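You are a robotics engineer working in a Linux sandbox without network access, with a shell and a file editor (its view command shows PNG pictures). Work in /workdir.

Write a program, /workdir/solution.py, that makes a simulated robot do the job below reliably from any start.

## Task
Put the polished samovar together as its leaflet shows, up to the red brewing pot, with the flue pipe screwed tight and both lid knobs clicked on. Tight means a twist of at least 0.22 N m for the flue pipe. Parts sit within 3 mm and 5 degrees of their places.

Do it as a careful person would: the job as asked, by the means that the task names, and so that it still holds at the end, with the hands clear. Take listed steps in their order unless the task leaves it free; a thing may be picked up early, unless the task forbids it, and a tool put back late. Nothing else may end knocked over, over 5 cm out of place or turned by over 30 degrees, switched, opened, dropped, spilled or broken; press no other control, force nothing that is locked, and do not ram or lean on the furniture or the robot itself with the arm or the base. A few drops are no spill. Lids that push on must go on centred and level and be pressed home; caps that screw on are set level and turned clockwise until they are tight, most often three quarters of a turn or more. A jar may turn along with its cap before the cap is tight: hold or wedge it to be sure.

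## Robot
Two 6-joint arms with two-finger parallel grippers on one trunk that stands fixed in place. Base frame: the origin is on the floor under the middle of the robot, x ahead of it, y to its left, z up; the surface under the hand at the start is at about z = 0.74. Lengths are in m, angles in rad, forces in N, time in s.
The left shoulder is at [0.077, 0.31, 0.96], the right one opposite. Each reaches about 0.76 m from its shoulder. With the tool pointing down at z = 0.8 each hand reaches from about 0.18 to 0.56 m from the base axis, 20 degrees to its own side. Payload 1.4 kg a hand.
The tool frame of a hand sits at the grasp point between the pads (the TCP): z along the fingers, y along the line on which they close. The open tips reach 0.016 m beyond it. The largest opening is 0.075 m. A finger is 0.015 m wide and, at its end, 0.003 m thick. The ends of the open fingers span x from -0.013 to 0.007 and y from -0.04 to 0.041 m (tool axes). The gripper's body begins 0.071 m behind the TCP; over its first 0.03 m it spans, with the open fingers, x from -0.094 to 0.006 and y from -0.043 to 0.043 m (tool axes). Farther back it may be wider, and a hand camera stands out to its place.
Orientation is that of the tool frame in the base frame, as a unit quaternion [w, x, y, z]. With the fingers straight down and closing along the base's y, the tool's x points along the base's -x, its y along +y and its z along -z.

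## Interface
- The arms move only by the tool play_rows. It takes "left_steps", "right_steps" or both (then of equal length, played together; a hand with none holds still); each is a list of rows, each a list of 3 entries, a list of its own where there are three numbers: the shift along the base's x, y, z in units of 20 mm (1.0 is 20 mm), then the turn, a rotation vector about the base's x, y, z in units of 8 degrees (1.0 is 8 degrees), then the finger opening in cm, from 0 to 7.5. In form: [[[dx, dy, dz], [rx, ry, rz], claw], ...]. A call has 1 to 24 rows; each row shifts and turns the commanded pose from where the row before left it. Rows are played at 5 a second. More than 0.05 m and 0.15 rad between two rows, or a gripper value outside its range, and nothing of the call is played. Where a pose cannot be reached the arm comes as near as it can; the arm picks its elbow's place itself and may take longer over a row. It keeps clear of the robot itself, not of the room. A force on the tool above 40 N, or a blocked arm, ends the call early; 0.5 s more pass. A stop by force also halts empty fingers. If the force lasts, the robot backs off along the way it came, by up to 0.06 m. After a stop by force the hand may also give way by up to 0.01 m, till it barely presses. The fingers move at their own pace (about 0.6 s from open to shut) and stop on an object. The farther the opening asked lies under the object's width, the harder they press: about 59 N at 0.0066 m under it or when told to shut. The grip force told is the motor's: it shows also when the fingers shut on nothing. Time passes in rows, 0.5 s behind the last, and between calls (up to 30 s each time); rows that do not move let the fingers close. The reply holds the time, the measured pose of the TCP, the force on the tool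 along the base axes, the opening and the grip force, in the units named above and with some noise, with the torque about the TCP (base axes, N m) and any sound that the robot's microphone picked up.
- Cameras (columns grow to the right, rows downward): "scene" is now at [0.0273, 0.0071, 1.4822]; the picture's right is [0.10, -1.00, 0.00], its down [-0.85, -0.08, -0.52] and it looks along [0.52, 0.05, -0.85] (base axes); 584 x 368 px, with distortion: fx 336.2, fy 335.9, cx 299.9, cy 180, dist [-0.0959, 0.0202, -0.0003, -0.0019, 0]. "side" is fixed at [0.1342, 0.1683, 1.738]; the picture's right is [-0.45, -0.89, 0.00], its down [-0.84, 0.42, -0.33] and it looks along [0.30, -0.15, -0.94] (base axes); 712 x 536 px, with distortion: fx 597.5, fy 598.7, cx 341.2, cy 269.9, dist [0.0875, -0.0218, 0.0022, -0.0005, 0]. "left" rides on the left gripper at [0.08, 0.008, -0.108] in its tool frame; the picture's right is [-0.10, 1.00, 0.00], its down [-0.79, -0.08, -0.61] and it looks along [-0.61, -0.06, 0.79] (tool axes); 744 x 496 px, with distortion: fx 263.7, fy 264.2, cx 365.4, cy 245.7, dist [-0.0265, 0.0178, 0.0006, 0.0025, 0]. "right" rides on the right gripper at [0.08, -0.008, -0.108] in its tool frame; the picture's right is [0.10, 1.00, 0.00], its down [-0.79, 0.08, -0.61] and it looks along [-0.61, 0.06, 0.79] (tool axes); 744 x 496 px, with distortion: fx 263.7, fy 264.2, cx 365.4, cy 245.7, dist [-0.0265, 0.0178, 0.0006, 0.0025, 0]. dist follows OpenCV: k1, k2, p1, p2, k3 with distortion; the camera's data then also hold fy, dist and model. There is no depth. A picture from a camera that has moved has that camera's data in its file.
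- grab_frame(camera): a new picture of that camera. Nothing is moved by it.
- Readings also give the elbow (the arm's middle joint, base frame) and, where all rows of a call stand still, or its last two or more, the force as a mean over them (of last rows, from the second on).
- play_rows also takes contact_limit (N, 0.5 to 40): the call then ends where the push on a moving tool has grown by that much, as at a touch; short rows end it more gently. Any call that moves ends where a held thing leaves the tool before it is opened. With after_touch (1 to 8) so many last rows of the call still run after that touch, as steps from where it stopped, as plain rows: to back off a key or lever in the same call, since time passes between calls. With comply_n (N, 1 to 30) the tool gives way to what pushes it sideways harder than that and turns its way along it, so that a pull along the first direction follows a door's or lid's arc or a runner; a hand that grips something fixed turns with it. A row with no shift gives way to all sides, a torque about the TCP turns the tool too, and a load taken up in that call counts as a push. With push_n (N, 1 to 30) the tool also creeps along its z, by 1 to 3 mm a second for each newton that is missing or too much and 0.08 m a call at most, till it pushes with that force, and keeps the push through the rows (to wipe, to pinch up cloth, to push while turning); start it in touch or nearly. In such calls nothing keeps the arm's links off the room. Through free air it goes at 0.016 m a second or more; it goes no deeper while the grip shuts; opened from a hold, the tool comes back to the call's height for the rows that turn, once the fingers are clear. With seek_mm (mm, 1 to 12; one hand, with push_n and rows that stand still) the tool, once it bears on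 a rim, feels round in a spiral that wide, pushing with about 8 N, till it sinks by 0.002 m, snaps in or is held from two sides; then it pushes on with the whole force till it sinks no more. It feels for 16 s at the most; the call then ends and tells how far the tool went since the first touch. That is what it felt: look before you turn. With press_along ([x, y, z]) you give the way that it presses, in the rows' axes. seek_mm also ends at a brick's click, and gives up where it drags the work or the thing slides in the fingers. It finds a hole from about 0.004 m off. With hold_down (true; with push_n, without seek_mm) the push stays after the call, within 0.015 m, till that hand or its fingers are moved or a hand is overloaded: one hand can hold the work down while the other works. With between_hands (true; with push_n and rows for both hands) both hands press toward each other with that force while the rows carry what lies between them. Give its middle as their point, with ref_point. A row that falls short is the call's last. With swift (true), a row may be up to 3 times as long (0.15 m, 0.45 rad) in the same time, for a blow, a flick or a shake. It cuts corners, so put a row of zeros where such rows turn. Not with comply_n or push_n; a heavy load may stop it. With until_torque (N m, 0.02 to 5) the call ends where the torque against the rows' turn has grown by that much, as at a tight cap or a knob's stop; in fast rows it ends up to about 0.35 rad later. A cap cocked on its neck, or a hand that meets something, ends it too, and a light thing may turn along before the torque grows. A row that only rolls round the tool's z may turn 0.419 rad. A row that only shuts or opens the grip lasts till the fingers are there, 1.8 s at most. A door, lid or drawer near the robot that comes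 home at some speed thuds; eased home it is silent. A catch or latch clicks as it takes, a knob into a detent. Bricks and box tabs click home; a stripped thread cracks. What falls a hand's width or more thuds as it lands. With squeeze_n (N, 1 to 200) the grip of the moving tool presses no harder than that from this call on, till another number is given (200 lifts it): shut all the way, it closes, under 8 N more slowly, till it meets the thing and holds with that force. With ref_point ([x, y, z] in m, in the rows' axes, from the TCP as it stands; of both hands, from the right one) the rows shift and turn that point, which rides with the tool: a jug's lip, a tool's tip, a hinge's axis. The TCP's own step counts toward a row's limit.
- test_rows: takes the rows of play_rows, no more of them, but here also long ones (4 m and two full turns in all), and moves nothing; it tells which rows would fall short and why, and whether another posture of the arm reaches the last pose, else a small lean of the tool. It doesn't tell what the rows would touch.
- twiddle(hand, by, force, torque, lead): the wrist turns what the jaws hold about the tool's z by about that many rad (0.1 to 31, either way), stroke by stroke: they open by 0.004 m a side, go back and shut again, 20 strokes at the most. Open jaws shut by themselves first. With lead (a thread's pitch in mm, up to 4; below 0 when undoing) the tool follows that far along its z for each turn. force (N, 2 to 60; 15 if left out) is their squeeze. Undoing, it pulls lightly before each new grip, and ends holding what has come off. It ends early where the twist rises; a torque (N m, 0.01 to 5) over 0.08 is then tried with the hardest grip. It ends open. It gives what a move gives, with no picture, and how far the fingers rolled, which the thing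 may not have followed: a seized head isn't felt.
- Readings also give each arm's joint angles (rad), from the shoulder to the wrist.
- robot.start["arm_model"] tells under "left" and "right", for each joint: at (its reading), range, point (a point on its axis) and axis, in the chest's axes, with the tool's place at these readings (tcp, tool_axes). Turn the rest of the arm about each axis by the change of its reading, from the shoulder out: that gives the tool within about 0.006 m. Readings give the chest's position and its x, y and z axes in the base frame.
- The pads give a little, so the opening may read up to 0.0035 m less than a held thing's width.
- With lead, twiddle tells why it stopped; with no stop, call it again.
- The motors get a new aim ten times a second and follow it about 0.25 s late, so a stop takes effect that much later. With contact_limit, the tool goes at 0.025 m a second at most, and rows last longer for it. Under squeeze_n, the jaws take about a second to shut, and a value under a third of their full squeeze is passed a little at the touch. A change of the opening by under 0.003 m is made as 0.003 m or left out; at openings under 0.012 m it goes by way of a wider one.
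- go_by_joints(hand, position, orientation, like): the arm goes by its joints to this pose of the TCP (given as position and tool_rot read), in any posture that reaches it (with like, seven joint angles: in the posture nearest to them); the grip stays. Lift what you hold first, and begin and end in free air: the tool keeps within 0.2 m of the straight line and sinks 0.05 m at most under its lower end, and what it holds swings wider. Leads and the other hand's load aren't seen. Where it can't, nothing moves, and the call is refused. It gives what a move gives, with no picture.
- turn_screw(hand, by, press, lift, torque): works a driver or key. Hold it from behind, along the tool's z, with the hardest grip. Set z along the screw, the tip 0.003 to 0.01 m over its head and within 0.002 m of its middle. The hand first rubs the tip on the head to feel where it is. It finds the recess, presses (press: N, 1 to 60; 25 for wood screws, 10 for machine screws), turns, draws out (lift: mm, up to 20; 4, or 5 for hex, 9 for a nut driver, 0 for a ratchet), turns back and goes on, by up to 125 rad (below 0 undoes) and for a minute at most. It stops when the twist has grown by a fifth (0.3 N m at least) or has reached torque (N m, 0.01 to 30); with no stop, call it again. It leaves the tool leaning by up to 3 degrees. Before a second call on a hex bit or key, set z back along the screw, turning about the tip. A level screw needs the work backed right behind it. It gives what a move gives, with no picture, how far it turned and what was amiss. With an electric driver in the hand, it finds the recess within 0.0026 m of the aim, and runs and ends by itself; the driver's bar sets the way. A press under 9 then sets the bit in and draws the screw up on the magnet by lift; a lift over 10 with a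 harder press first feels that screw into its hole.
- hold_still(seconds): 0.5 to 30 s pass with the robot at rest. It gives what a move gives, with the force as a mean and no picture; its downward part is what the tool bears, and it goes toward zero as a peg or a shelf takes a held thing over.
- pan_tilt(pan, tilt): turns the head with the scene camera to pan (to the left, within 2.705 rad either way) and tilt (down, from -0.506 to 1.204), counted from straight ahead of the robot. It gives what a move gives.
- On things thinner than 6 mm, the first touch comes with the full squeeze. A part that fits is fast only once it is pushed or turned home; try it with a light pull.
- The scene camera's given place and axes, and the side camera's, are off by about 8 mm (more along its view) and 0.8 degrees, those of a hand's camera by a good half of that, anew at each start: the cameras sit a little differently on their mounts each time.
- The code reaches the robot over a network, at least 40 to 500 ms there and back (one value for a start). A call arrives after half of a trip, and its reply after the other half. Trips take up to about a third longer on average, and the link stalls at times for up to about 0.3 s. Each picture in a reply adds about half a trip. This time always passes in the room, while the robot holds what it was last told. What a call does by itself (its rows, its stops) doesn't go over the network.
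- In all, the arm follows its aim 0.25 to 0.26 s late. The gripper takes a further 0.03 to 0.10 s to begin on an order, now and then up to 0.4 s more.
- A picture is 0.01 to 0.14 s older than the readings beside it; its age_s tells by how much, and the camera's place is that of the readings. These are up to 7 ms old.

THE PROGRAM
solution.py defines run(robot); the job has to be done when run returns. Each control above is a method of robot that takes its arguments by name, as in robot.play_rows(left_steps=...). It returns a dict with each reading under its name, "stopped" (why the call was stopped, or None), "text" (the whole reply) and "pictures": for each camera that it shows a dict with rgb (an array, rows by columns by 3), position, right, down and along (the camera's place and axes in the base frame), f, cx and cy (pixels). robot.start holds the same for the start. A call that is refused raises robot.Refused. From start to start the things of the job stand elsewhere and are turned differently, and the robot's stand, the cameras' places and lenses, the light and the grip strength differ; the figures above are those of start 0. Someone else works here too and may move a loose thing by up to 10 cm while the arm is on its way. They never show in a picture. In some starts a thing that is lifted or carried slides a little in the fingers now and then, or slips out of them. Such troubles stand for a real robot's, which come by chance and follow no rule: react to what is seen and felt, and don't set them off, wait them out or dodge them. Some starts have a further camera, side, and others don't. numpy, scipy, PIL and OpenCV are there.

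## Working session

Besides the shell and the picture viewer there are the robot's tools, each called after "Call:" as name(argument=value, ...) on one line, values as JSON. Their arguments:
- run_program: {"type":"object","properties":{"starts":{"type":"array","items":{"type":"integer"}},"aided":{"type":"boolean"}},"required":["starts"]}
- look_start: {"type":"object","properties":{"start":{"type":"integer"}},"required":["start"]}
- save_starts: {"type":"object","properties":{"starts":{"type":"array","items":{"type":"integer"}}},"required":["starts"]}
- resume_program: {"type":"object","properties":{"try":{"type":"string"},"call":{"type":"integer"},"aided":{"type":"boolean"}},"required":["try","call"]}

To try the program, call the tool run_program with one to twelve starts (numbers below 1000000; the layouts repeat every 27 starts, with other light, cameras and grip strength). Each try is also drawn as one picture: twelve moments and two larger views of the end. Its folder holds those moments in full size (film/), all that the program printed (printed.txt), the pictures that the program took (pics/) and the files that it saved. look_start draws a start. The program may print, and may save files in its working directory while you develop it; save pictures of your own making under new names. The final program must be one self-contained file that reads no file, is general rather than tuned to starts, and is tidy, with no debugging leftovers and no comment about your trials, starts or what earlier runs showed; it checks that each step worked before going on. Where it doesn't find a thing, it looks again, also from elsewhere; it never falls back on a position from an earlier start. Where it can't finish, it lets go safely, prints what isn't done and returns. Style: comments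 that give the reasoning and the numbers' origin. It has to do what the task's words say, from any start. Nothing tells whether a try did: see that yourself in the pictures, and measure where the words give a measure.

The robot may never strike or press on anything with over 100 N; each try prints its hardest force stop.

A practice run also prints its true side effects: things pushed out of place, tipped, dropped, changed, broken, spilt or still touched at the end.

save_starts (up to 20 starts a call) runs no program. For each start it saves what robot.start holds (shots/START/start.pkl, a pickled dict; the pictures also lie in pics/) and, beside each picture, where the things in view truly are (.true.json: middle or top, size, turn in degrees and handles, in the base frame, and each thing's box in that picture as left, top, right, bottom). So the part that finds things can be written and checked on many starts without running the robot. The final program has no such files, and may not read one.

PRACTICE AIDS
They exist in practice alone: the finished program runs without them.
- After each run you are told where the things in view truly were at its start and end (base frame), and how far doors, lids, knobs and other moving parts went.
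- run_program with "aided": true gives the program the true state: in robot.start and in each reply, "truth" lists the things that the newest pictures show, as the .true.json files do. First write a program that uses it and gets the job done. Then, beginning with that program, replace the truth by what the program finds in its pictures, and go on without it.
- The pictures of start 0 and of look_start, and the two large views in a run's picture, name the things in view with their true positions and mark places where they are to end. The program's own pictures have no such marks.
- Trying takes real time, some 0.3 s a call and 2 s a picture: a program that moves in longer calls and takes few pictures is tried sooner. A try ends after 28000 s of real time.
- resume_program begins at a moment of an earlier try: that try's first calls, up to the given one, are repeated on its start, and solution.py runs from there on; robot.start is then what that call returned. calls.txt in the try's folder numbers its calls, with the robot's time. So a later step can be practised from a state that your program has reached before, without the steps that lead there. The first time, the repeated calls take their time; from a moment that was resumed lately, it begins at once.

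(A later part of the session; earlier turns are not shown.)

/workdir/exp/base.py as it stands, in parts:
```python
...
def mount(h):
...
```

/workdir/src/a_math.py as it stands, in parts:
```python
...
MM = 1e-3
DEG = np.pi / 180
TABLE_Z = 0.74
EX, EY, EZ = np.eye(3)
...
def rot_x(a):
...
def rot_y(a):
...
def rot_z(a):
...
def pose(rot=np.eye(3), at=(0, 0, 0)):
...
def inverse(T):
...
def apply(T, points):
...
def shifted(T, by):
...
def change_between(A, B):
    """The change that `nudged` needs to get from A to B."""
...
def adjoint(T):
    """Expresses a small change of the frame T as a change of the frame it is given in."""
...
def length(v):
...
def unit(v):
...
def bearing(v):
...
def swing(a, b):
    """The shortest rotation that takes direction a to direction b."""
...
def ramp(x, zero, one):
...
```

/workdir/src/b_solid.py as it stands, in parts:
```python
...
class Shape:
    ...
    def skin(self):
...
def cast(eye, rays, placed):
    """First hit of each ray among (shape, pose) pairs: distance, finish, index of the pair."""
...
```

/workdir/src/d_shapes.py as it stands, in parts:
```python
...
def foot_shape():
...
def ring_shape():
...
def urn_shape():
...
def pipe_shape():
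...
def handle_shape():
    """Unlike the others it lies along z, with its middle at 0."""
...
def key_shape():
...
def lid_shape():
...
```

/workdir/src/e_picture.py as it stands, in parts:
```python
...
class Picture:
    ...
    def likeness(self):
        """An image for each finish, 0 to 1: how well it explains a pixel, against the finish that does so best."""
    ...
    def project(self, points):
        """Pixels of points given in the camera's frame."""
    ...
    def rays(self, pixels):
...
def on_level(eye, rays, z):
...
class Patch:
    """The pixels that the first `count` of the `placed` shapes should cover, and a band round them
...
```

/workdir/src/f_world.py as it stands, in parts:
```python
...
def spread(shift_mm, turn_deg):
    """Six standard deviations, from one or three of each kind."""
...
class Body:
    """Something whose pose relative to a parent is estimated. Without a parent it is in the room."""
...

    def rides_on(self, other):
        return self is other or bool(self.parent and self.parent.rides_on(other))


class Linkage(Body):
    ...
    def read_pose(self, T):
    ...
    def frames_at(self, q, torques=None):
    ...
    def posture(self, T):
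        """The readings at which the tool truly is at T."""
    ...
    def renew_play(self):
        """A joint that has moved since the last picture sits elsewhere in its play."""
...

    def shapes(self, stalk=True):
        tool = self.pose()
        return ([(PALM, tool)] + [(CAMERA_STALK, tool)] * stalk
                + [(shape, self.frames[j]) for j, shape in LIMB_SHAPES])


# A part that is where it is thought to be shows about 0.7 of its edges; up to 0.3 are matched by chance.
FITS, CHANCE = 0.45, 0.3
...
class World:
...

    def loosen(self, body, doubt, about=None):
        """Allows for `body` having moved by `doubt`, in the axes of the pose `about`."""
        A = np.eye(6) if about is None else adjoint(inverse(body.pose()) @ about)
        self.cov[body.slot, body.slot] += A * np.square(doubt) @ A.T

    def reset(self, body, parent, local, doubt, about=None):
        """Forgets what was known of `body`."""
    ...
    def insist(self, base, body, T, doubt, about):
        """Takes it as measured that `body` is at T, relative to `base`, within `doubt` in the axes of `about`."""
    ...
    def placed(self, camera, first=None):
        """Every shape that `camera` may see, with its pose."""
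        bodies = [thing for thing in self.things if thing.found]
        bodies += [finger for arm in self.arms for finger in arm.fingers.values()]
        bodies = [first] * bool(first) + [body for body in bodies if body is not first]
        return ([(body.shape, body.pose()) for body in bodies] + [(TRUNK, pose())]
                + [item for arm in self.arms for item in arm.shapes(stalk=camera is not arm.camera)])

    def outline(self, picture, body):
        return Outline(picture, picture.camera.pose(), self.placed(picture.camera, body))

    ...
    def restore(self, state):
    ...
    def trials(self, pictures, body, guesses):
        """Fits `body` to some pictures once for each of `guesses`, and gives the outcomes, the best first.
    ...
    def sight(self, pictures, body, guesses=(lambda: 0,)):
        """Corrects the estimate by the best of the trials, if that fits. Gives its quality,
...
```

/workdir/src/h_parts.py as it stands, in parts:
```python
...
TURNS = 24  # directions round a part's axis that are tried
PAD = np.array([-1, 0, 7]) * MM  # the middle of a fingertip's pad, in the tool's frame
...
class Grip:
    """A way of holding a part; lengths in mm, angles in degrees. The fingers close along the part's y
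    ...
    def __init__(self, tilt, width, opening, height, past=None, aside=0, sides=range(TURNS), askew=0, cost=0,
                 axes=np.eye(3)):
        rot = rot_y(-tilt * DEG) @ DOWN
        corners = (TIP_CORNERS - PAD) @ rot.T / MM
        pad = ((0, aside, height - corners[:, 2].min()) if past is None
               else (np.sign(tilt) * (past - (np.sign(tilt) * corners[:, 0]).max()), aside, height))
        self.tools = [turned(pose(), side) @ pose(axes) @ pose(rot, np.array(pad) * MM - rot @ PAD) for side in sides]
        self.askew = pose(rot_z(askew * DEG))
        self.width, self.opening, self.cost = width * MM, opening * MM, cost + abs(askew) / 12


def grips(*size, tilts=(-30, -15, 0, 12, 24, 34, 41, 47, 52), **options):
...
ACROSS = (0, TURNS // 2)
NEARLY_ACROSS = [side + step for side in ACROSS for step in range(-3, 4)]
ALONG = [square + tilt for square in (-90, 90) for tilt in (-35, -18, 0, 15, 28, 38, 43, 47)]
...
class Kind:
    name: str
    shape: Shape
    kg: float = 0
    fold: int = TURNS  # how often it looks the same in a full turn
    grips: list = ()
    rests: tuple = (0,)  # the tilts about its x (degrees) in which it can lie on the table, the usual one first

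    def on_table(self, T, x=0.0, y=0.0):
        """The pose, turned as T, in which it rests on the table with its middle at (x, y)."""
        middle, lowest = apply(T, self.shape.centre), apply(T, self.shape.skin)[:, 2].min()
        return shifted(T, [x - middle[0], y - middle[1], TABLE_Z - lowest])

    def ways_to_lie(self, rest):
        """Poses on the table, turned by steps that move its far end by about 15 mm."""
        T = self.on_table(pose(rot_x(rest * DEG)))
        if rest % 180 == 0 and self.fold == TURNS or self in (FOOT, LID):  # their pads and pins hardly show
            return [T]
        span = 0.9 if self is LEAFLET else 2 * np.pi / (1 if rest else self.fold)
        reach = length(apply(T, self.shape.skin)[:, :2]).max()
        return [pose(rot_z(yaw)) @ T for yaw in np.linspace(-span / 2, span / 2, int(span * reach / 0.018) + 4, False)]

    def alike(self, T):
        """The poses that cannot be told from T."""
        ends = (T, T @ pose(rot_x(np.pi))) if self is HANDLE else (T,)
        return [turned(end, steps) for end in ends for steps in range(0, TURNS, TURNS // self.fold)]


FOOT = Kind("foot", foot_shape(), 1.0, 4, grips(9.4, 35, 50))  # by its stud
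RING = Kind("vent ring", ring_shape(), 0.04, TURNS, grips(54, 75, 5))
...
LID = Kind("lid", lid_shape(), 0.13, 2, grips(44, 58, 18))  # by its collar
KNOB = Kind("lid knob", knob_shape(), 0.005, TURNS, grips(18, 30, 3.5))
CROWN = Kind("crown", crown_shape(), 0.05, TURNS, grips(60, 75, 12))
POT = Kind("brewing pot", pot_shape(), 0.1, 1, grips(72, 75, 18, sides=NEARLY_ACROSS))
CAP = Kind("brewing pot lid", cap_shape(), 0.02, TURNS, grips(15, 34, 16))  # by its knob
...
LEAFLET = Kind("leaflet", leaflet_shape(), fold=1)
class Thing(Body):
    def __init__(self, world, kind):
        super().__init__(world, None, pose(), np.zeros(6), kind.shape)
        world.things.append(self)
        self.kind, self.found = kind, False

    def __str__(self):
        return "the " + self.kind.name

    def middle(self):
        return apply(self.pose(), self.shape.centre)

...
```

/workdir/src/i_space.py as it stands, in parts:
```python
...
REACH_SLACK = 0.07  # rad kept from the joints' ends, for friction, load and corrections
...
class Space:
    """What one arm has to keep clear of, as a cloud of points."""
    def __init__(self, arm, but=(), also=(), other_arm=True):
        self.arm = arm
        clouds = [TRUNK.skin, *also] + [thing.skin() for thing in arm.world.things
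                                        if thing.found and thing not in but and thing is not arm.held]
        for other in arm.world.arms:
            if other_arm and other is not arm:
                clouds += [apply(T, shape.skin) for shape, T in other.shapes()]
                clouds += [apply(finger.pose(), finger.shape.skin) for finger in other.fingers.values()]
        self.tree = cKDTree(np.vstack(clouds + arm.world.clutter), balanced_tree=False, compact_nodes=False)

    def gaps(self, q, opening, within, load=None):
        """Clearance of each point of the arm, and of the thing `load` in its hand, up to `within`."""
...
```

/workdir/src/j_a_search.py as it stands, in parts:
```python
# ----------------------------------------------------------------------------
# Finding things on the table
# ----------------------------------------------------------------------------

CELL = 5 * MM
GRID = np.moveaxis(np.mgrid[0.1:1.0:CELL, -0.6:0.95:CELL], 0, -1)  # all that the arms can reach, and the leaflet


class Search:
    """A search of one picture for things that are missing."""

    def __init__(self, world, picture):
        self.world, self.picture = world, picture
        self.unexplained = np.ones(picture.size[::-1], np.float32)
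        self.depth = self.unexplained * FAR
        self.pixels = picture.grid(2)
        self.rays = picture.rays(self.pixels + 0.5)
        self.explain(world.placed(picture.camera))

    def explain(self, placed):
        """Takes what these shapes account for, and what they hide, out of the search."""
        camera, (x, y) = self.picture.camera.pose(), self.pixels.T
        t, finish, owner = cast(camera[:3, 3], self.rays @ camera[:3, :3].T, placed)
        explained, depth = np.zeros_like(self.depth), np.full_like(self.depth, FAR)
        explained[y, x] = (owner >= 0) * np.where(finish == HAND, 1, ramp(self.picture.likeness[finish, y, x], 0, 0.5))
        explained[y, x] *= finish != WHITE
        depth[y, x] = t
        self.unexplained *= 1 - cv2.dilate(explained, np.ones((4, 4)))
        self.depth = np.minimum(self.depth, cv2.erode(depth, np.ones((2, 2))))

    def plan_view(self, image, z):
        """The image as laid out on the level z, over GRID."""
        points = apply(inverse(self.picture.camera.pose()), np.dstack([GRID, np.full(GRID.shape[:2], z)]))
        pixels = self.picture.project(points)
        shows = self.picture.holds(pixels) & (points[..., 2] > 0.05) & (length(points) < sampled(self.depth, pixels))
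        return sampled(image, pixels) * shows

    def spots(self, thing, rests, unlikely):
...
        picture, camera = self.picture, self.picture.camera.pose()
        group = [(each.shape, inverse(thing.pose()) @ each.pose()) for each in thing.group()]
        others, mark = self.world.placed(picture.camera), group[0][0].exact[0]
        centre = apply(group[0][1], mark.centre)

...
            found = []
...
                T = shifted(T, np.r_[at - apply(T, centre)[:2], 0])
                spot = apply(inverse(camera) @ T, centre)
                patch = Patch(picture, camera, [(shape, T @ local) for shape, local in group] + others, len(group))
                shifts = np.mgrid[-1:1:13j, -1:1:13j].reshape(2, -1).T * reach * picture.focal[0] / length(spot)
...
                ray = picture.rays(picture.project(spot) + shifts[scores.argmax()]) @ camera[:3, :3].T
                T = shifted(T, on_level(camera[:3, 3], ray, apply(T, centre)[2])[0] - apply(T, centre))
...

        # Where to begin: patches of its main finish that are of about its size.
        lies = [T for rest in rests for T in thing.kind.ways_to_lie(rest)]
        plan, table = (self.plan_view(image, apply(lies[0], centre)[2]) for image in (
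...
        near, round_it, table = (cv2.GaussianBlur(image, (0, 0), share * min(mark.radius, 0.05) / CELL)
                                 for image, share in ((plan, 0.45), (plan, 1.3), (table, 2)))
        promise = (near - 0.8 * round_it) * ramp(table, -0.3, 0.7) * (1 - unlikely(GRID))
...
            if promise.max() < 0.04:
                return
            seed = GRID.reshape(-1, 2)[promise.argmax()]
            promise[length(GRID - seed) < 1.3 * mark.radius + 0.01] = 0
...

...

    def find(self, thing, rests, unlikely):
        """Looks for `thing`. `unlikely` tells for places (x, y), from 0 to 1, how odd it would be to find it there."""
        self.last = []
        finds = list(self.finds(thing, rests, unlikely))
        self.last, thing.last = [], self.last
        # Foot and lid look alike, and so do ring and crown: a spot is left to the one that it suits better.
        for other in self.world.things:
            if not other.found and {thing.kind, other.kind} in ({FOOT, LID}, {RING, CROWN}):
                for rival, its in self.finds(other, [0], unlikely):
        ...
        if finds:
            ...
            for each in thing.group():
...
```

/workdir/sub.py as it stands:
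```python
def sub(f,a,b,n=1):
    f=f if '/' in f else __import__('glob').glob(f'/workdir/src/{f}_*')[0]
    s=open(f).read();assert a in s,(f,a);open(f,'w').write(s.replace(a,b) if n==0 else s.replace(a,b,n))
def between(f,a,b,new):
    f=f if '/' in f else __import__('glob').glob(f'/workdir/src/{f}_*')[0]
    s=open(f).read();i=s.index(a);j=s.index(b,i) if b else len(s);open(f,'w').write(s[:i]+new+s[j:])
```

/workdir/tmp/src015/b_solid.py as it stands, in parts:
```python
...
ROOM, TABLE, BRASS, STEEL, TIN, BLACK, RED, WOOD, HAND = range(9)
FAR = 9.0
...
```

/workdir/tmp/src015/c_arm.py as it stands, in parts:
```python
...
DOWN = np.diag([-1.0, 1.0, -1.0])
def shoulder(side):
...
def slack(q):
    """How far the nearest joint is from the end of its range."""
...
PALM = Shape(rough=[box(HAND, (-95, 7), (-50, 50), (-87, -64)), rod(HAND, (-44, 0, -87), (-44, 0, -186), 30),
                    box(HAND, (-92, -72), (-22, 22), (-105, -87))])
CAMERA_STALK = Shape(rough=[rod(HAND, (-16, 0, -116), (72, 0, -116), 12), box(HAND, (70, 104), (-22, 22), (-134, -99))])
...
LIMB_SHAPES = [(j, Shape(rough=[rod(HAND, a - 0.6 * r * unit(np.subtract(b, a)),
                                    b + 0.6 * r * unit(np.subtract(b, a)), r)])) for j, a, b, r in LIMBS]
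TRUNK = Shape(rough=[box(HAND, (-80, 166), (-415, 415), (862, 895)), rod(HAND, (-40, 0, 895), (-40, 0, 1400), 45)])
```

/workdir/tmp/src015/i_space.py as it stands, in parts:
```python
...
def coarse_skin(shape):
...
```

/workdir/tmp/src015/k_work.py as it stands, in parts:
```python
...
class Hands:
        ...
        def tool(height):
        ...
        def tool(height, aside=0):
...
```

```bash
cd /workdir && export OMP_NUM_THREADS=1 && python - <<'E'
from sub import *
S='/workdir/src/j_a_search.py'
between(S,'    def spots','    def find(self','''    def spots(self, thing, rests, unlikely):
        """Where `thing` matches the picture's colours: a score and the likeliest poses for each spot."""
        picture, camera = self.picture, self.picture.camera.pose()
        group = [(each.shape, inverse(thing.pose()) @ each.pose()) for each in thing.group()]
        others, mark = self.world.placed(picture.camera), group[0][0].exact[0]
        centre = apply(group[0][1], mark.centre)

        def matches(lies, at, reach):
            """Each way of lying at its best place near `at`: (area explained, score, pose), the best first."""
            found = []
            for T in lies:
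                T = shifted(T, np.r_[at - apply(T, centre)[:2], 0])
                spot = apply(inverse(camera) @ T, centre)
                patch = Patch(picture, camera, [(shape, T @ local) for shape, local in group] + others, len(group))
                shifts = np.mgrid[-1:1:13j, -1:1:13j].reshape(2, -1).T * reach * picture.focal[0] / length(spot)
                scores = patch.scores(picture.likeness, self.unexplained, shifts) * ramp(patch.area, 0, 20)
                ray = picture.rays(picture.project(spot) + shifts[scores.argmax()]) @ camera[:3, :3].T
                T = shifted(T, on_level(camera[:3, 3], ray, apply(T, centre)[2])[0] - apply(T, centre))
                found.append(((scores.max() - 0.2) * patch.area, scores.max(), T))
            return sorted(found, key=lambda match: -match[0])

        # Where to begin: patches of its main finish that are of about its size.
        lies = [T for rest in rests for T in thing.kind.ways_to_lie(rest)]
        plan, table = (self.plan_view(image, apply(lies[0], centre)[2]) for image in (
            picture.likeness[mark.finish] * self.unexplained, picture.likeness[[TABLE, WHITE]].max(0)))
        near, round_it, table = (cv2.GaussianBlur(image, (0, 0), share * min(mark.radius, 0.05) / CELL)
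                                 for image, share in ((plan, 0.45), (plan, 1.3), (table, 2)))
        promise = (near - 0.8 * round_it) * ramp(table, -0.3, 0.7) * (1 - unlikely(GRID))
        for _ in range(8):
            if promise.max() < 0.04:
                return
            seed = GRID.reshape(-1, 2)[promise.argmax()]
            promise[length(GRID - seed) < 1.3 * mark.radius + 0.01] = 0
            _, score, T = matches(lies[::3], seed, min(mark.radius, 0.03) + 8 * MM)[0]
            if score > 0.2:
                poses, close = [], matches(lies, seed := apply(T, centre)[:2], 10 * MM)
                for *_, T in close:
                    if all(length(change_between(T, other)[3:]) > 25 * DEG for other in poses):
                        poses.append(T)
                promise[length(GRID - seed) < 1.3 * mark.radius] = 0
                yield close[0][1] * (1 - unlikely(seed)), poses[:3]

    def finds(self, thing, rests, unlikely):
        """Of the spots, those where its edges fit as well: (merit, trial) for each."""
        world, camera = self.world, self.picture.camera

        def guess(T):
            middle = pose(at=apply(T, thing.shape.centre))
            world.reset(thing, None, T, spread((30, 30, 0.3), (0.2, 0.2, 8)), middle)
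            ray = pose(swing(EZ, (middle - camera.pose())[:3, 3] + 1e-9))
            world.insist(camera, thing, T, spread((2, 2, 999), 999), middle @ ray)
            return 0

        for score, poses in self.spots(thing, rests, unlikely):
            if score > 0.3:
                for trial in world.trials([self.picture], thing.group()[0], [functools.partial(guess, T) for T in poses])[:1]:
                    self.last.append((round(score, 2), round(trial.quality, 2)))
                    if trial.quality > FITS:
                        yield score + 2 * trial.quality, trial

''')
E
(python tools/fs.py "sorted(F)[:3]" all;python tools/fs.py "sorted(F)[3:6]") > tmp/o1.txt 2>&1 & python tools/fs.py "sorted(F)[6:]"; wait; cat tmp/o1.txt
python tools/fs.py "range(0,40,2)" shots > tmp/o1.txt 2>&1 & python tools/fs.py "range(1,40,2)" shots > tmp/o2.txt; wait; sort -n tmp/o1.txt tmp/o2.txt
```

```text
8 9s 
9 11s 
10 9s  pipe:85/66,49/21(-8d)
11 9s 
12 8s 
13 10s 
1 8s  f:74/75,46/23 lid:99/73,97/69 foot:97/79,53/45 urn:75/66 pot:82/72,81/73 hold:86/77 crow:97/74,79/65 ring:97/65,96/65 pipe:74/82,58/45 cap:99/81 key:91/70,91/70 knob:88/81,79/82,44/33 knob:79/82,44/35,42/36
2 8s  f:79/77,36/21 lid:100/73,98/70 foot:97/80,64/48 urn:81/73 pot:85/77,80/78 hold:85/77 crow:98/78,84/58 ring:94/72,94/70 pipe:88/57,80/48 cap:100/83 key:80/68,76/67 knob:93/83,70/80,47/39 knob:71/80,47/39,34/34
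4 9s  f:69/75,40/33 lid:99/71,98/69 foot:97/79,64/51 urn:81/66,34/21 pot:79/73,79/69 hold:84/75 crow:98/73,80/67 ring:99/67,97/67 pipe:89/67,54/57 cap:98/80 key:83/69,80/68 knob:56/83 knob:MISS
5 9s 
6 8s  f:38/18,30/22MISS
7 10s 
0 10s  key:67/49WRONG491
1 13s  foot:33/14MISS urn:44/12MISS cap:58/57,54/54WRONG969 key:68/44,68/42MISS
2 8s  f:35/23,36/20MISS hold:43/40MISS ring:53/65,54/47WRONG299 pipe:62/55(-13d) cap:36/65,40/51WRONG508
3 6s  f:38/27MISS pot:MISS pipe:70/65,65/45(9d) cap:48/65WRONG307 knob:40/31,38/32,66/2MISS knob:40/31,38/32,66/2MISS
4 9s  f:40/32,40/32MISS hold:49/36MISS pipe:60/51,50/60WRONG365 knob:45/63WRONG199
5 9s  foot:51/72,32/29WRONG229 urn:36/14MISS pipe:33/50WRONG89 cap:MISS knob:MISS
6 8s  f:39/21,31/22MISS
7 9s  pot:33/18MISS hold:57/36,32/48WRONG748
8 11s  f:44/26,43/20MISS key:77/43,73/42WRONG390 knob:55/68,38/61,45/43WRONG416
9 9s  pot:MISS key:MISS knob:45/44,43/36,59/20MISS
10 7s  pot:35/18MISS pipe:38/72,31/35WRONG590 key:70/43MISS
11 8s  urn:35/31MISS
12 7s  hold:MISS pipe:39/39MISS key:MISS
13 10s  f:42/25,45/19MISS pot:33/41,33/32MISS
14 10s  f:39/22,35/23MISS foot:67/50WRONG208 pipe:30/19MISS cap:52/66WRONG406 key:60/54,74/36WRONG251
15 8s  urn:MISS
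16 9s  f:39/22,40/17MISS foot:71/58,65/39WRONG319 urn:40/31MISS pipe:62/46,53/47WRONG231 cap:52/63,37/43WRONG303 key:76/46,73/43WRONG341 knob:58/40,49/42,54/26MISS
17 11s  f:39/20,38/19MISS key:78/47,57/51WRONG164 knob:55/79,62/69,58/68WRONG417 knob:64/69,58/68,49/67WRONG345
18 10s  f:44/30,36/30MISS urn:MISS knob:59/78,48/72,44/68WRONG463
19 7s  urn:85/61(-26d) pot:MISS pipe:45/56,50/44WRONG51 cap:38/54WRONG129 knob:42/33,40/35,31/29MISS
20 6s  f:37/20MISS pot:MISS pipe:MISS cap:51/67,32/69WRONG393 key:47/55,41/46WRONG459 knob:40/71,61/36,38/27WRONG517
21 8s  foot:32/18,32/17MISS urn:48/46,33/7(-134d) pipe:MISS knob:53/66,45/61,44/50WRONG137
22 10s  f:38/35,39/26MISS hold:53/42MISS pipe:31/82,41/64WRONG415 key:60/56,69/46WRONG515
23 10s  f:43/23,35/17MISS pipe:34/48,31/49WRONG385 key:78/46,75/42WRONG357 knob:60/80,56/72,56/68WRONG461
24 10s  f:46/28,33/25MISS foot:58/47,59/25WRONG236 urn:48/37MISS hold:48/43MISS
25 7s  f:34/41,42/22MISS lid:98/69,34/31MISS urn:MISS hold:MISS pipe:83/80(35d) key:77/54,81/42WRONG118
26 9s  f:35/34,38/20MISS lid:97/69,77/68MISS urn:52/59,49/37WRONG429 hold:MISS pipe:60/43MISS key:62/50,57/53WRONG106
27 10s  key:87/46WRONG513
28 8s  foot:61/70,39/18WRONG324 urn:MISS key:40/32MISS
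29 11s  f:36/22,36/21MISS lid:85/76,86/69WRONG518 foot:90/77,89/77WRONG222 urn:43/68,42/28(179d) ring:51/62,49/42WRONG301 cap:54/57,55/53WRONG508
30 8s  f:MISS knob:40/64,37/48,63/14WRONG332 knob:37/48,64/15,57/19WRONG440
31 9s  f:45/28,39/34MISS pipe:41/48,30/23WRONG664 key:73/51,78/32WRONG199
32 8s  foot:41/31MISS pipe:MISS cap:MISS
33 9s  f:37/17MISS pipe:48/46,52/36WRONG554
34 8s  f:39/26,38/24MISS urn:66/67(-179d) pot:79/65,33/17(179d) ring:46/66,58/51WRONG325 pipe:50/59,38/43WRONG433
35 8s  key:81/48WRONG560
36 6s  foot:74/56WRONG278 urn:MISS pot:MISS pipe:39/53,47/41WRONG204 cap:MISS key:MISS knob:45/63,46/34,46/31WRONG166
37 7s  ring:MISS pipe:48/35,31/30MISS
38 8s  f:34/16MISS urn:MISS
39 7s  lid:91/69,69/82WRONG171 foot:85/62,33/21WRONG162 urn:MISS hold:MISS pipe:38/20MISS key:60/56,59/55WRONG461 knob:34/41,35/38,44/29MISS knob:34/41,35/38,44/29MISS
```

```bash
cd /workdir
grep -n "glide" runs/015_start4/log.txt | awk '$NF ~ /^-?[0-9.]+$/' | sed 's/glide//' | cut -c1-110 | awk 'NR%6==0 || NR>52' | head -50; echo; grep -n "glide" runs/015_start5/log.txt | awk '$NF ~ /^-?[0-9.]+$/' | cut -c1-110 | tail -14; ls runs/015_start5; tail -c 1800 runs/015_start5/result.txt 2>/dev/null
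```

```text
181:[208 278s]    l err [-0.7  1.9  0.1] z 799.9 [-1.9, 2.9, 4.1] 0.04
187:[214 285s]    l err [ 1.1  1.2 -0. ] z 800.3 [3.1, -3.2, 6.9] 0.09
198:[229 308s]    l err [-1.   1.6  0.4] z 799.8 [-0.7, -0.2, 4.0] 0.05
204:[235 315s]    l err [0.4 1.8 0.1] z 800.3 [3.6, -2.8, 7.3] 0.08
214:[249 338s]    l err [-2.1  2.1 -0.1] z 798.2 [-0.1, 0.6, 5.8] 0.07
220:[255 345s]    l err [1.2 2.8 0.6] z 798.8 [4.0, -2.7, 7.8] 0.05
230:[269 367s]    l err [-1.2  1.1 -2.4] z 797.2 [-2.8, 3.8, 5.0] 0.04
236:[275 374s]    l err [0.5 2.8 0.8] z 797.8 [3.5, -2.2, 6.2] 0.07
241:[280 380s]    l err [2.3 0.7 0.1] z 797.8 [5.1, -4.7, 6.2] 0.11
242:[281 382s]    l err [ 2.5  0.  -0.5] z 797.3 [1.7, -2.4, 4.7] 0.03
247:[290 398s]    l err [-1.   1.5 -1.6] z 796.9 [-3.4, 2.7, 4.0] 0.05
248:[291 399s]    l err [-1.8  1.1 -0.2] z 796.6 [-4.1, 3.8, 3.0] 0.06
249:[292 401s]    l err [-1.9  1.1  0.1] z 796.7 [0.8, 0.4, 5.8] 0.03
250:[293 402s]    l err [-2.   2.4 -0.1] z 796.6 [-2.1, 2.8, 3.9] 0.05
251:[294 403s]    l err [-2.   2.6 -0. ] z 796.6 [-2.1, 3.0, 5.2] 0.07
252:[295 404s]    l err [-1.5  2.8  0.3] z 796.9 [1.7, 0.6, 6.1] 0.09
253:[296 405s]    l err [-0.5  2.4  0.4] z 797.3 [2.6, -1.2, 6.9] 0.06
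254:[297 407s]    l err [0.1 2.5 0.1] z 797.4 [4.5, -3.9, 6.0] 0.1
255:[298 408s]    l err [ 0.4  2.1 -0.1] z 797.3 [3.0, -1.5, 7.7] 0.08
256:[299 409s]    l err [ 0.6  1.1 -0.2] z 797.1 [1.8, 0.0, 3.9] 0.29
257:[300 410s]    l err [ 0.5 -0.4 -0.9] z 796.2 [4.8, -2.4, 10.9] 0.36
258:[301 411s]    l err [-1.2 -1.7 -0.4] z 795.8 [1.2, 0.4, 7.4] 0.11
259:[302 412s]    l err [-7.4 -3.9  0.9] z 796.7 [1.4, -4.5, 7.4] 0.31
260:[303 414s]    l err [-12.4  -4.8  -1. ] z 795.6 [0.2, -7.5, 11.2] 0.36
261:[304 415s]    l err [-17.4  -4.    0.2] z 795.7 [-0.9, -5.6, 11.6] 0.49
304:[350 462s]    l err [13.2 -1.7 -0.2] z 798.0 [4.4, -0.7, -2.3] 0.17
305:[351 463s]    l err [ 10.3 -15.5  -0.3] z 797.8 [6.4, -5.5, -0.8] 0.08
306:[352 464s]    l err [  1.8 -15.8  -0.8] z 797.1 [-0.6, -3.9, -3.8] 0.12
314:[364 485s]    l err [-1.   6.  -1.8] z 795.7 [-2.5, 1.2, 0.2] 0.33
315:[365 486s]    l err [ 1.9  7.2 -1.7] z 794.5 [-6.3, 4.4, 7.8] 0.64

241:[277 436s]   glide l err [-1.4  1.  -1.2] z 797.4 [-2.9, 2.3, 3.1] 0.05
242:[278 437s]   glide l err [-1.8  1.4  0.1] z 797.5 [0.0, 0.4, 6.8] 0.07
243:[279 438s]   glide l err [-2.3  2.2 -0.1] z 797.4 [-0.6, 1.5, 4.9] 0.03
244:[280 440s]   glide l err [-2.6  2.9 -0.1] z 797.3 [-4.0, 4.7, 3.5] 0.08
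245:[281 441s]   glide l err [-2.8  3.8  0. ] z 797.3 [-6.2, 5.8, 2.0] 0.07
246:[282 443s]   glide l err [-3.   4.9 -0.2] z 797.1 [1.4, -0.7, 6.6] 0.01
247:[283 444s]   glide l err [-2.1  5.   0.3] z 797.5 [1.2, 1.0, 5.8] 0.07
248:[284 446s]   glide l err [-1.6  6.  -0.1] z 797.4 [1.7, -2.3, 5.9] 0.09
249:[285 447s]   glide l err [-0.3  5.4  0.3] z 797.7 [5.4, -6.2, 7.3] 0.09
250:[286 448s]   glide l err [ 0.9  6.1 -0.4] z 797.3 [0.9, 0.5, 5.3] 0.03
251:[287 450s]   glide l err [ 1.5  5.4 -0.1] z 797.1 [0.8, -0.3, 6.1] 0.1
252:[288 451s]   glide l err [ 2.6  4.4 -0.2] z 797.0 [2.1, -2.3, 5.3] 0.32
253:[289 452s]   glide l err [ 2.4  4.2 -0.4] z 796.6 [4.3, -3.8, 12.1] 0.39
254:[290 454s]   glide l err [ 2.1  3.6 -0.6] z 796.0 [-0.1, -0.4, 10.4] 0.63
calls.txt
film
film.png
log.txt
pics
printed.txt
servo.pkl
snaps.pkl
solution.py
state_0foot.pkl
state_10crown.pkl
state_11pot.pkl
state_12cap.pkl
state_1ring.pkl
state_2urn.pkl
state_3pipe.pkl
state_4handle.pkl
state_5handle.pkl
state_6key.pkl
state_7lid.pkl
state_8knob.pkl
state_9knob.pkl
```

```bash
cd /workdir && export OMP_NUM_THREADS=1 && python - <<'E'
from sub import *
sub('f','''    def loosen(self''','''    def turn(self, body, by):
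        """Takes `body` to lie another way round: changed by the pose `by`, in its own axes."""
        A = adjoint(inverse(by))
        self.cov[body.slot] = A @ self.cov[body.slot]
        self.cov[:, body.slot] = self.cov[:, body.slot] @ A.T
        body.local = body.local @ by

    def loosen(self''')
between('f','    def shapes(self, stalk','# A part that is','''    def shapes(self, q=None, stalk=True):
        """All that the arm is made of, with poses: as it stands, or in the posture q."""
        frames = self.frames if q is None else self.frames_at(q)
        return ([(finger.shape, frames[-1] @ finger.local) for finger in self.fingers.values()]
                + [(PALM, frames[-1])] + [(CAMERA_STALK, frames[-1])] * stalk
                + [(shape, frames[j]) for j, shape in LIMB_SHAPES])


''')
between('f','        bodies = [thing for thing in self.things if thing.found]','    def outline','''        bodies = [first] * bool(first) + [thing for thing in self.things if thing.found and thing is not first]
        return ([(body.shape, body.pose()) for body in bodies] + [(TRUNK, pose())]
                + [item for arm in self.arms for item in arm.shapes(stalk=camera is not arm.camera)])

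''')
sub('f','''    def rides_on(self''','''    def root(self):
        return self.parent.root() if self.parent else self

    def rides_on(self''')
# parts
sub('h','''the usual one first
''','''the usual one first
    mix_ups: list = (pose(),)  # the ways round that are hard to tell apart from afar
''')
between('h','FOOT = Kind(','KNOB = Kind','''def spins(span, step):
    return [pose(rot_z(angle * DEG)) for angle in np.arange(0, span, step)]


FOOT = Kind("foot", foot_shape(), 1.0, 4, grips(9.4, 35, 50), mix_ups=spins(90, 7.5))  # by its stud
RING = Kind("vent ring", ring_shape(), 0.04, TURNS, grips(54, 75, 5))
URN = Kind("urn", urn_shape(), 0.38, 1, [  # by its wall, away from the brackets
    grip for aside in (-58, 58) for grip in grips(4.5, 30, 90, tilts=(0, 15, 30), aside=aside, sides=NEARLY_ACROSS)],
    mix_ups=spins(360, 180))
PIPE = Kind("flue pipe", pipe_shape(), 0.13, TURNS, grips(34, 48, 112, past=7, tilts=(45, 58, 70, 82)) + [
    grip for height in (24, 68, 112) for grip in grips(34, 44, height, past=6, tilts=ALONG, cost=abs(height - 68) / 80)],
    (90, 0), [pose(), pose(rot_x(np.pi), 136 * MM * EZ)])
HANDLE = Kind("handle", handle_shape(), 0.01, TURNS, [  # by its middle, or by the ends of its pins
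    *grips(17, 26, 0, past=6, tilts=ALONG),
    *(Grip(0, 54, 66, -6.5, axes=rot_x(way * np.pi / 2), cost=1.5) for way in (-1, 1))], (90,))
KEY = Kind("tap key", key_shape(), 0.02, 2, [  # by the faces of its bow or, too loosely to put it in, by its edges
    *(grip for askew in (0, -15, 15, -30, 30) for grip in grips(4.5, 34, 28, sides=ACROSS, askew=askew)),
    *grips(31.4, 48, 27, sides=(5, 6, 7, 17, 18, 19), cost=2, firm=False)], mix_ups=spins(180, 20))
LID = Kind("lid", lid_shape(), 0.13, 2, grips(44, 58, 18), mix_ups=spins(180, 7.5))  # by its collar
''')
sub('h','grips(72, 75, 18, sides=NEARLY_ACROSS))','grips(72, 75, 18, sides=NEARLY_ACROSS), mix_ups=spins(360, 180))')
sub('h','axes=np.eye(3)):','axes=np.eye(3), firm=True):')
sub('h','self.askew = pose(rot_z(askew * DEG))','self.askew, self.firm = pose(rot_z(askew * DEG)), firm')
between('h','        self.kind, self.found = kind, False','    def __str__','''        self.kind = kind
        self.found = False
        self.examined = False  # from close by, since it was last found
        self.first_place = None
        self.seat = None  # where it has been fitted

''')
sub('h','''    def middle(self):''','''    def set_found(self, found):
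        self.examined = False
        for thing in self.group():
            thing.found = found

    def middle(self):''')
# space
between('i','        for other in arm.world.arms:\n            if other_arm','        self.tree','''        for other in arm.world.arms:
            if other_arm and other is not arm:
                clouds += [apply(T, shape.skin) for shape, T in other.shapes()]
''')
open('/workdir/src/i_space.py','a').write('''# ----------------------------------------------------------------------------
# Choosing where a hand's camera looks from
# ----------------------------------------------------------------------------

STANCES = [(abs(lean - 10) / 120 + (roll / 130) ** 2, rot_y(-lean * DEG) @ DOWN @ rot_z(roll * DEG))
           for lean in (-15, 10, 35, 60) for roll in range(-100, 101, 25)]


def viewpoint(arms, thing, T, slant, unlike=(), blocking=(), lowest=0):
    """The arm and the tool's pose that best show `thing` at T: from `slant` rad off its axis, and from another
    side than the cameras at the places `unlike`. The arm keeps off the placed shapes `blocking` and above `lowest`."""
    middle, options = apply(T, thing.shape.centre), []
    costs, rots = map(np.array, zip(*STANCES))
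    for azimuth, elevation in itertools.product(range(0, 360, 18), (24, 36, 50, 66)):
        way = rot_z(azimuth * DEG) @ rot_y(-elevation * DEG) @ EX
        cost = (((np.arccos(abs(way @ T[:3, 2])) - slant) / (22 * DEG)) ** 2
                + sum(4 * max(way @ unit(place - middle), 0) ** 2 for place in unlike))
        for arm, distance in itertools.product(arms, (0.19, 0.24, 0.3, 0.37)):
            eye = middle + (distance + 0.4 * thing.shape.radius) * way
            facing = rot_z(bearing(eye - shoulder(arm.side))) @ rots
            right, down, ahead = (-way @ facing @ arm.mount[:3, :3]).T
            # The lower part of the picture shows the hand itself.
            for k in np.flatnonzero((np.abs(right) < 0.9 * ahead) & (np.abs(down + 0.2 * ahead) < 0.42 * ahead)):
                options.append((cost + distance / 0.1 + costs[k], arm, facing[k], eye))

    marks = apply(T, thing.shape.coarse_skin[::len(thing.shape.coarse_skin) // 50 + 1])
    placed = [(other.shape, other.pose()) for other in thing.world.things if other.found and other is not thing]
    placed += [(TRUNK, pose()), *blocking]
    clouds = [apply(at, shape.skin) for shape, at in [(thing.shape, T), *blocking]]
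    spaces = {arm: Space(arm, also=clouds, other_arm=False) for arm in arms}
    best = np.inf, None, None
    for cost, arm, rot, eye in sorted(options, key=lambda option: option[0]):
        if cost > best[0] - 0.3:
            break
        q = arm.posture(tool := pose(rot, eye - rot @ arm.mount[:3, 3]))
        if slack(q) > REACH_SLACK and tool[2, 3] > lowest and spaces[arm].gaps(q, arm.opening, 36 * MM).min() > 35 * MM:
            hidden = cast(eye, unit(marks - eye), placed + arm.shapes(q, stalk=False))[0] < length(marks - eye) - 3 * MM
            best = min(best, (cost + 5 * hidden.mean(), arm, tool), key=lambda option: option[0])
    return best[1:]


''')
S='/workdir/src/j_a_search.py'
between(S,'    def spots(self, thing, rests, unlikely)','        """Where','    def spots(self, thing):\n')
sub(S,'''        lies = [T for rest in rests for T in thing.kind.ways_to_lie(rest)]
''','''        lies = [T for rest in thing.kind.rests[:1 if thing.first_place is None else None]
                for T in thing.kind.ways_to_lie(rest)]
''')
sub(S,'(1 - unlikely(GRID))','self.likely(GRID)');sub(S,'(1 - unlikely(seed))','self.likely(seed)')
sub(S,'''    def spots(self''','''    def likely(self, places):
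        """Another kit lies along the table, with like knobs. Ours keeps within 0.4 m of its large parts."""
        large = [thing.first_place[1] for thing in self.world.things
                 if thing.first_place is not None and thing.kind in (URN, FOOT, LID, POT)]
        return 1 - 0.8 * ramp(np.abs(places[..., 1] - np.mean(large)), 0.42, 0.55) if len(large) == 4 else 1

    def spots(self''')
between(S,'    def finds(self',None,'''    def finds(self, thing):
        """Of the spots, those where its edges fit as well: (merit, trial) for each."""
        world, camera = self.world, self.picture.camera

        def guess(T):
            middle = pose(at=apply(T, thing.shape.centre))
            world.reset(thing, None, T, spread((30, 30, 0.3), (0.2, 0.2, 8)), middle)
            ray = pose(swing(EZ, (middle - camera.pose())[:3, 3] + 1e-9))
            world.insist(camera, thing, T, spread((2, 2, 999), 999), middle @ ray)
            return 0

        for score, poses in self.spots(thing):
            if score > 0.4:
                for trial in world.trials([self.picture], thing.group()[0], [functools.partial(guess, T) for T in poses])[:1]:
                    if (merit := score + 2 * trial.quality) > 1.8:  # the thing itself scores about 0.85 + 2 * 0.7
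                        yield merit, trial

    def find(self, thing):
        finds = list(self.finds(thing))
        # Foot and lid look alike, and so do ring and crown: a spot is left to the one that it suits better.
        for other in self.world.things:
            if not other.found and {thing.kind, other.kind} in ({FOOT, LID}, {RING, CROWN}):
                for rival, its in self.finds(other):
                    finds = [(merit, own) for merit, own in finds
                             if merit > rival or length((own.pose - its.pose)[:2, 3]) > 30 * MM]
        if finds:
            self.world.restore(max(finds, key=lambda find: find[0])[1].state)
            self.world.loosen(thing, spread((1, 1, 0), (0, 0, 3)), pose(at=thing.middle()))
            thing.set_found(True)
            for each in thing.group():
                each.first_place = each.middle() if each.first_place is None else each.first_place
            self.explain([(each.shape, each.pose()) for each in thing.group()])

    def clutter(self):
        """Points that stand for the colourful things which are no part of the job. From one picture
        they are taken to fill each column that is hidden from the table up, to 0.13 m."""
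        colourful = (length(self.picture.looks[..., 1:]) > 0.2) * self.unexplained
        known = cKDTree(np.vstack([thing.skin()[:, :2] for thing in self.world.things if thing.found]))
        filled, layers = known.query(GRID, distance_upper_bound=22 * MM)[0] > 1, []
        for z in TABLE_Z + np.arange(0.004, 0.13, 0.008):
            filled &= self.plan_view(colourful, z) > 0.5
            layers.append(np.insert(GRID[filled], 2, z, axis=1))
        return layers


''')
open('/workdir/src/j_eyes.py','w').write('''# ----------------------------------------------------------------------------
# Looking
# ----------------------------------------------------------------------------

GONE = 0.2  # the quality of fit under which a thing is surely not there


class Eyes:
    def __init__(self, robot, world):
        self.robot, self.world = robot, world
        self.head = Body(world, None, pose())
        self.head_camera = Body(world, self.head, pose(), spread((8, 8, 14), 0.8))
        for arm in world.arms:
            self.see_fingers(arm, Picture(robot.start["pictures"][arm.side], arm.camera))

    def see_fingers(self, arm, picture):
        """The fingers show how the camera sits on its mount."""
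        for finger in arm.fingers.values():
            self.world.sight([picture], finger)

    def picture(self, arm=None):
        """A new picture from a hand, or from the head."""
        name, camera = (arm.side, arm.camera) if arm else ("scene", self.head_camera)
        picture = Picture(self.robot.grab_frame(camera=name)["pictures"][name], camera)
        if arm:
            arm.read_pose(picture.told @ inverse(arm.mount))
            arm.renew_play()
            if not arm.held:
                self.see_fingers(arm, picture)
        else:
            self.head.local = picture.told
        return picture

    def take_bearings(self, picture, count, but=()):
        """Places the camera by the `count` things that show best. Gives the quality of each that was tried."""
        eye, qualities = picture.camera.pose()[:3, 3], {}
        for thing in sorted(self.world.things, key=lambda t: length(t.middle() - eye) / np.sqrt(t.shape.radius)):
            # The leaflet's drawings are known too roughly to go by.
            if count and thing.found and thing not in but and thing.kind is not LEAFLET and isinstance(thing.root(), Thing):
                if (quality := self.world.sight([picture], thing)) is not None:
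                    qualities[thing] = quality
                    count -= quality > FITS
        return qualities

    def take_stock(self, picture, within=FAR):
        """Checks all loose things near the camera, and gives up those that are not where they were."""
        things, eye = self.world.things, picture.camera.pose()[:3, 3]
        qualities = self.take_bearings(picture, len(things), [t for t in things if length(t.middle() - eye) > within])
        for thing in things:
            if thing.found and not (thing.seat and thing.parent) and qualities.get(largest := thing.group()[0], 1) < FITS:
                if (self.track([picture], largest, thing) or 0) < FITS and qualities[largest] < GONE:
                    thing.set_found(False)

    def track(self, pictures, seen, moved):
        """Fits the thing `seen`, allowing that `moved` has been pushed a little or has slid in the fingers."""
        def guess():
            if isinstance(moved.parent, Linkage):
                self.world.loosen(moved, spread((3, 0.7, 5), (2, 5, 2)), moved.parent.pose() @ pose(at=PAD))
            elif moved.parent:
                self.world.loosen(moved, spread(3, 5))
            else:
                self.world.loosen(moved, spread((5, 5, 0.1), (0.1, 0.1, 8)), pose(at=moved.pose()[:3, 3]))
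            return 0.05
        return self.world.sight(pictures, seen, [lambda: 0, guess])

    def look(self, arms, thing, under=None):
        """Fits `thing`, and the part `under` it, to new pictures from these hands. Tells whether the thing was seen."""
        pictures = [self.picture(arm) for arm in arms]
        for picture in pictures:
            self.take_bearings(picture, 2, [thing, under])
        if under:
            self.track(pictures, under, under.root())
        return (self.track(pictures, thing, thing) or 0) > FITS

    def search(self, arm=None):
        """Takes a picture, and looks in it for all that is missing."""
        self.take_stock(picture := self.picture(arm))
        search = Search(self.world, picture)
        for thing in self.world.things:
            if not thing.found and (thing.parent is None or thing.parent.found):
                search.find(thing)
        return search

    def tell_turn(self, picture, thing, turns, to_beat=0.0):
        """Tries `thing` changed by each of `turns`. Gives the lead of the one that fits best, in edge points, and
        takes it if that lead is over `to_beat`."""
        def guess(by):
            self.world.turn(thing, by)
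            self.world.loosen(thing, spread(0.5, (0, 0, 8)))
            return 0

        seen = thing.group()[0]
        trials = self.world.trials([picture], seen, [functools.partial(guess, by) for by in turns])
        if not trials or trials[0].quality < FITS:
            return 0
        same = seen.kind.alike(trials[0].pose)
        lead = trials[0].evidence - max((trial.evidence for trial in trials if all(
            length(change_between(T, trial.pose)[3:]) > 14 * DEG for T in same)), default=0)
        if lead > to_beat:
            self.world.restore(trials[0].state)
        return lead


''')
E
```

```text
(no output)
```

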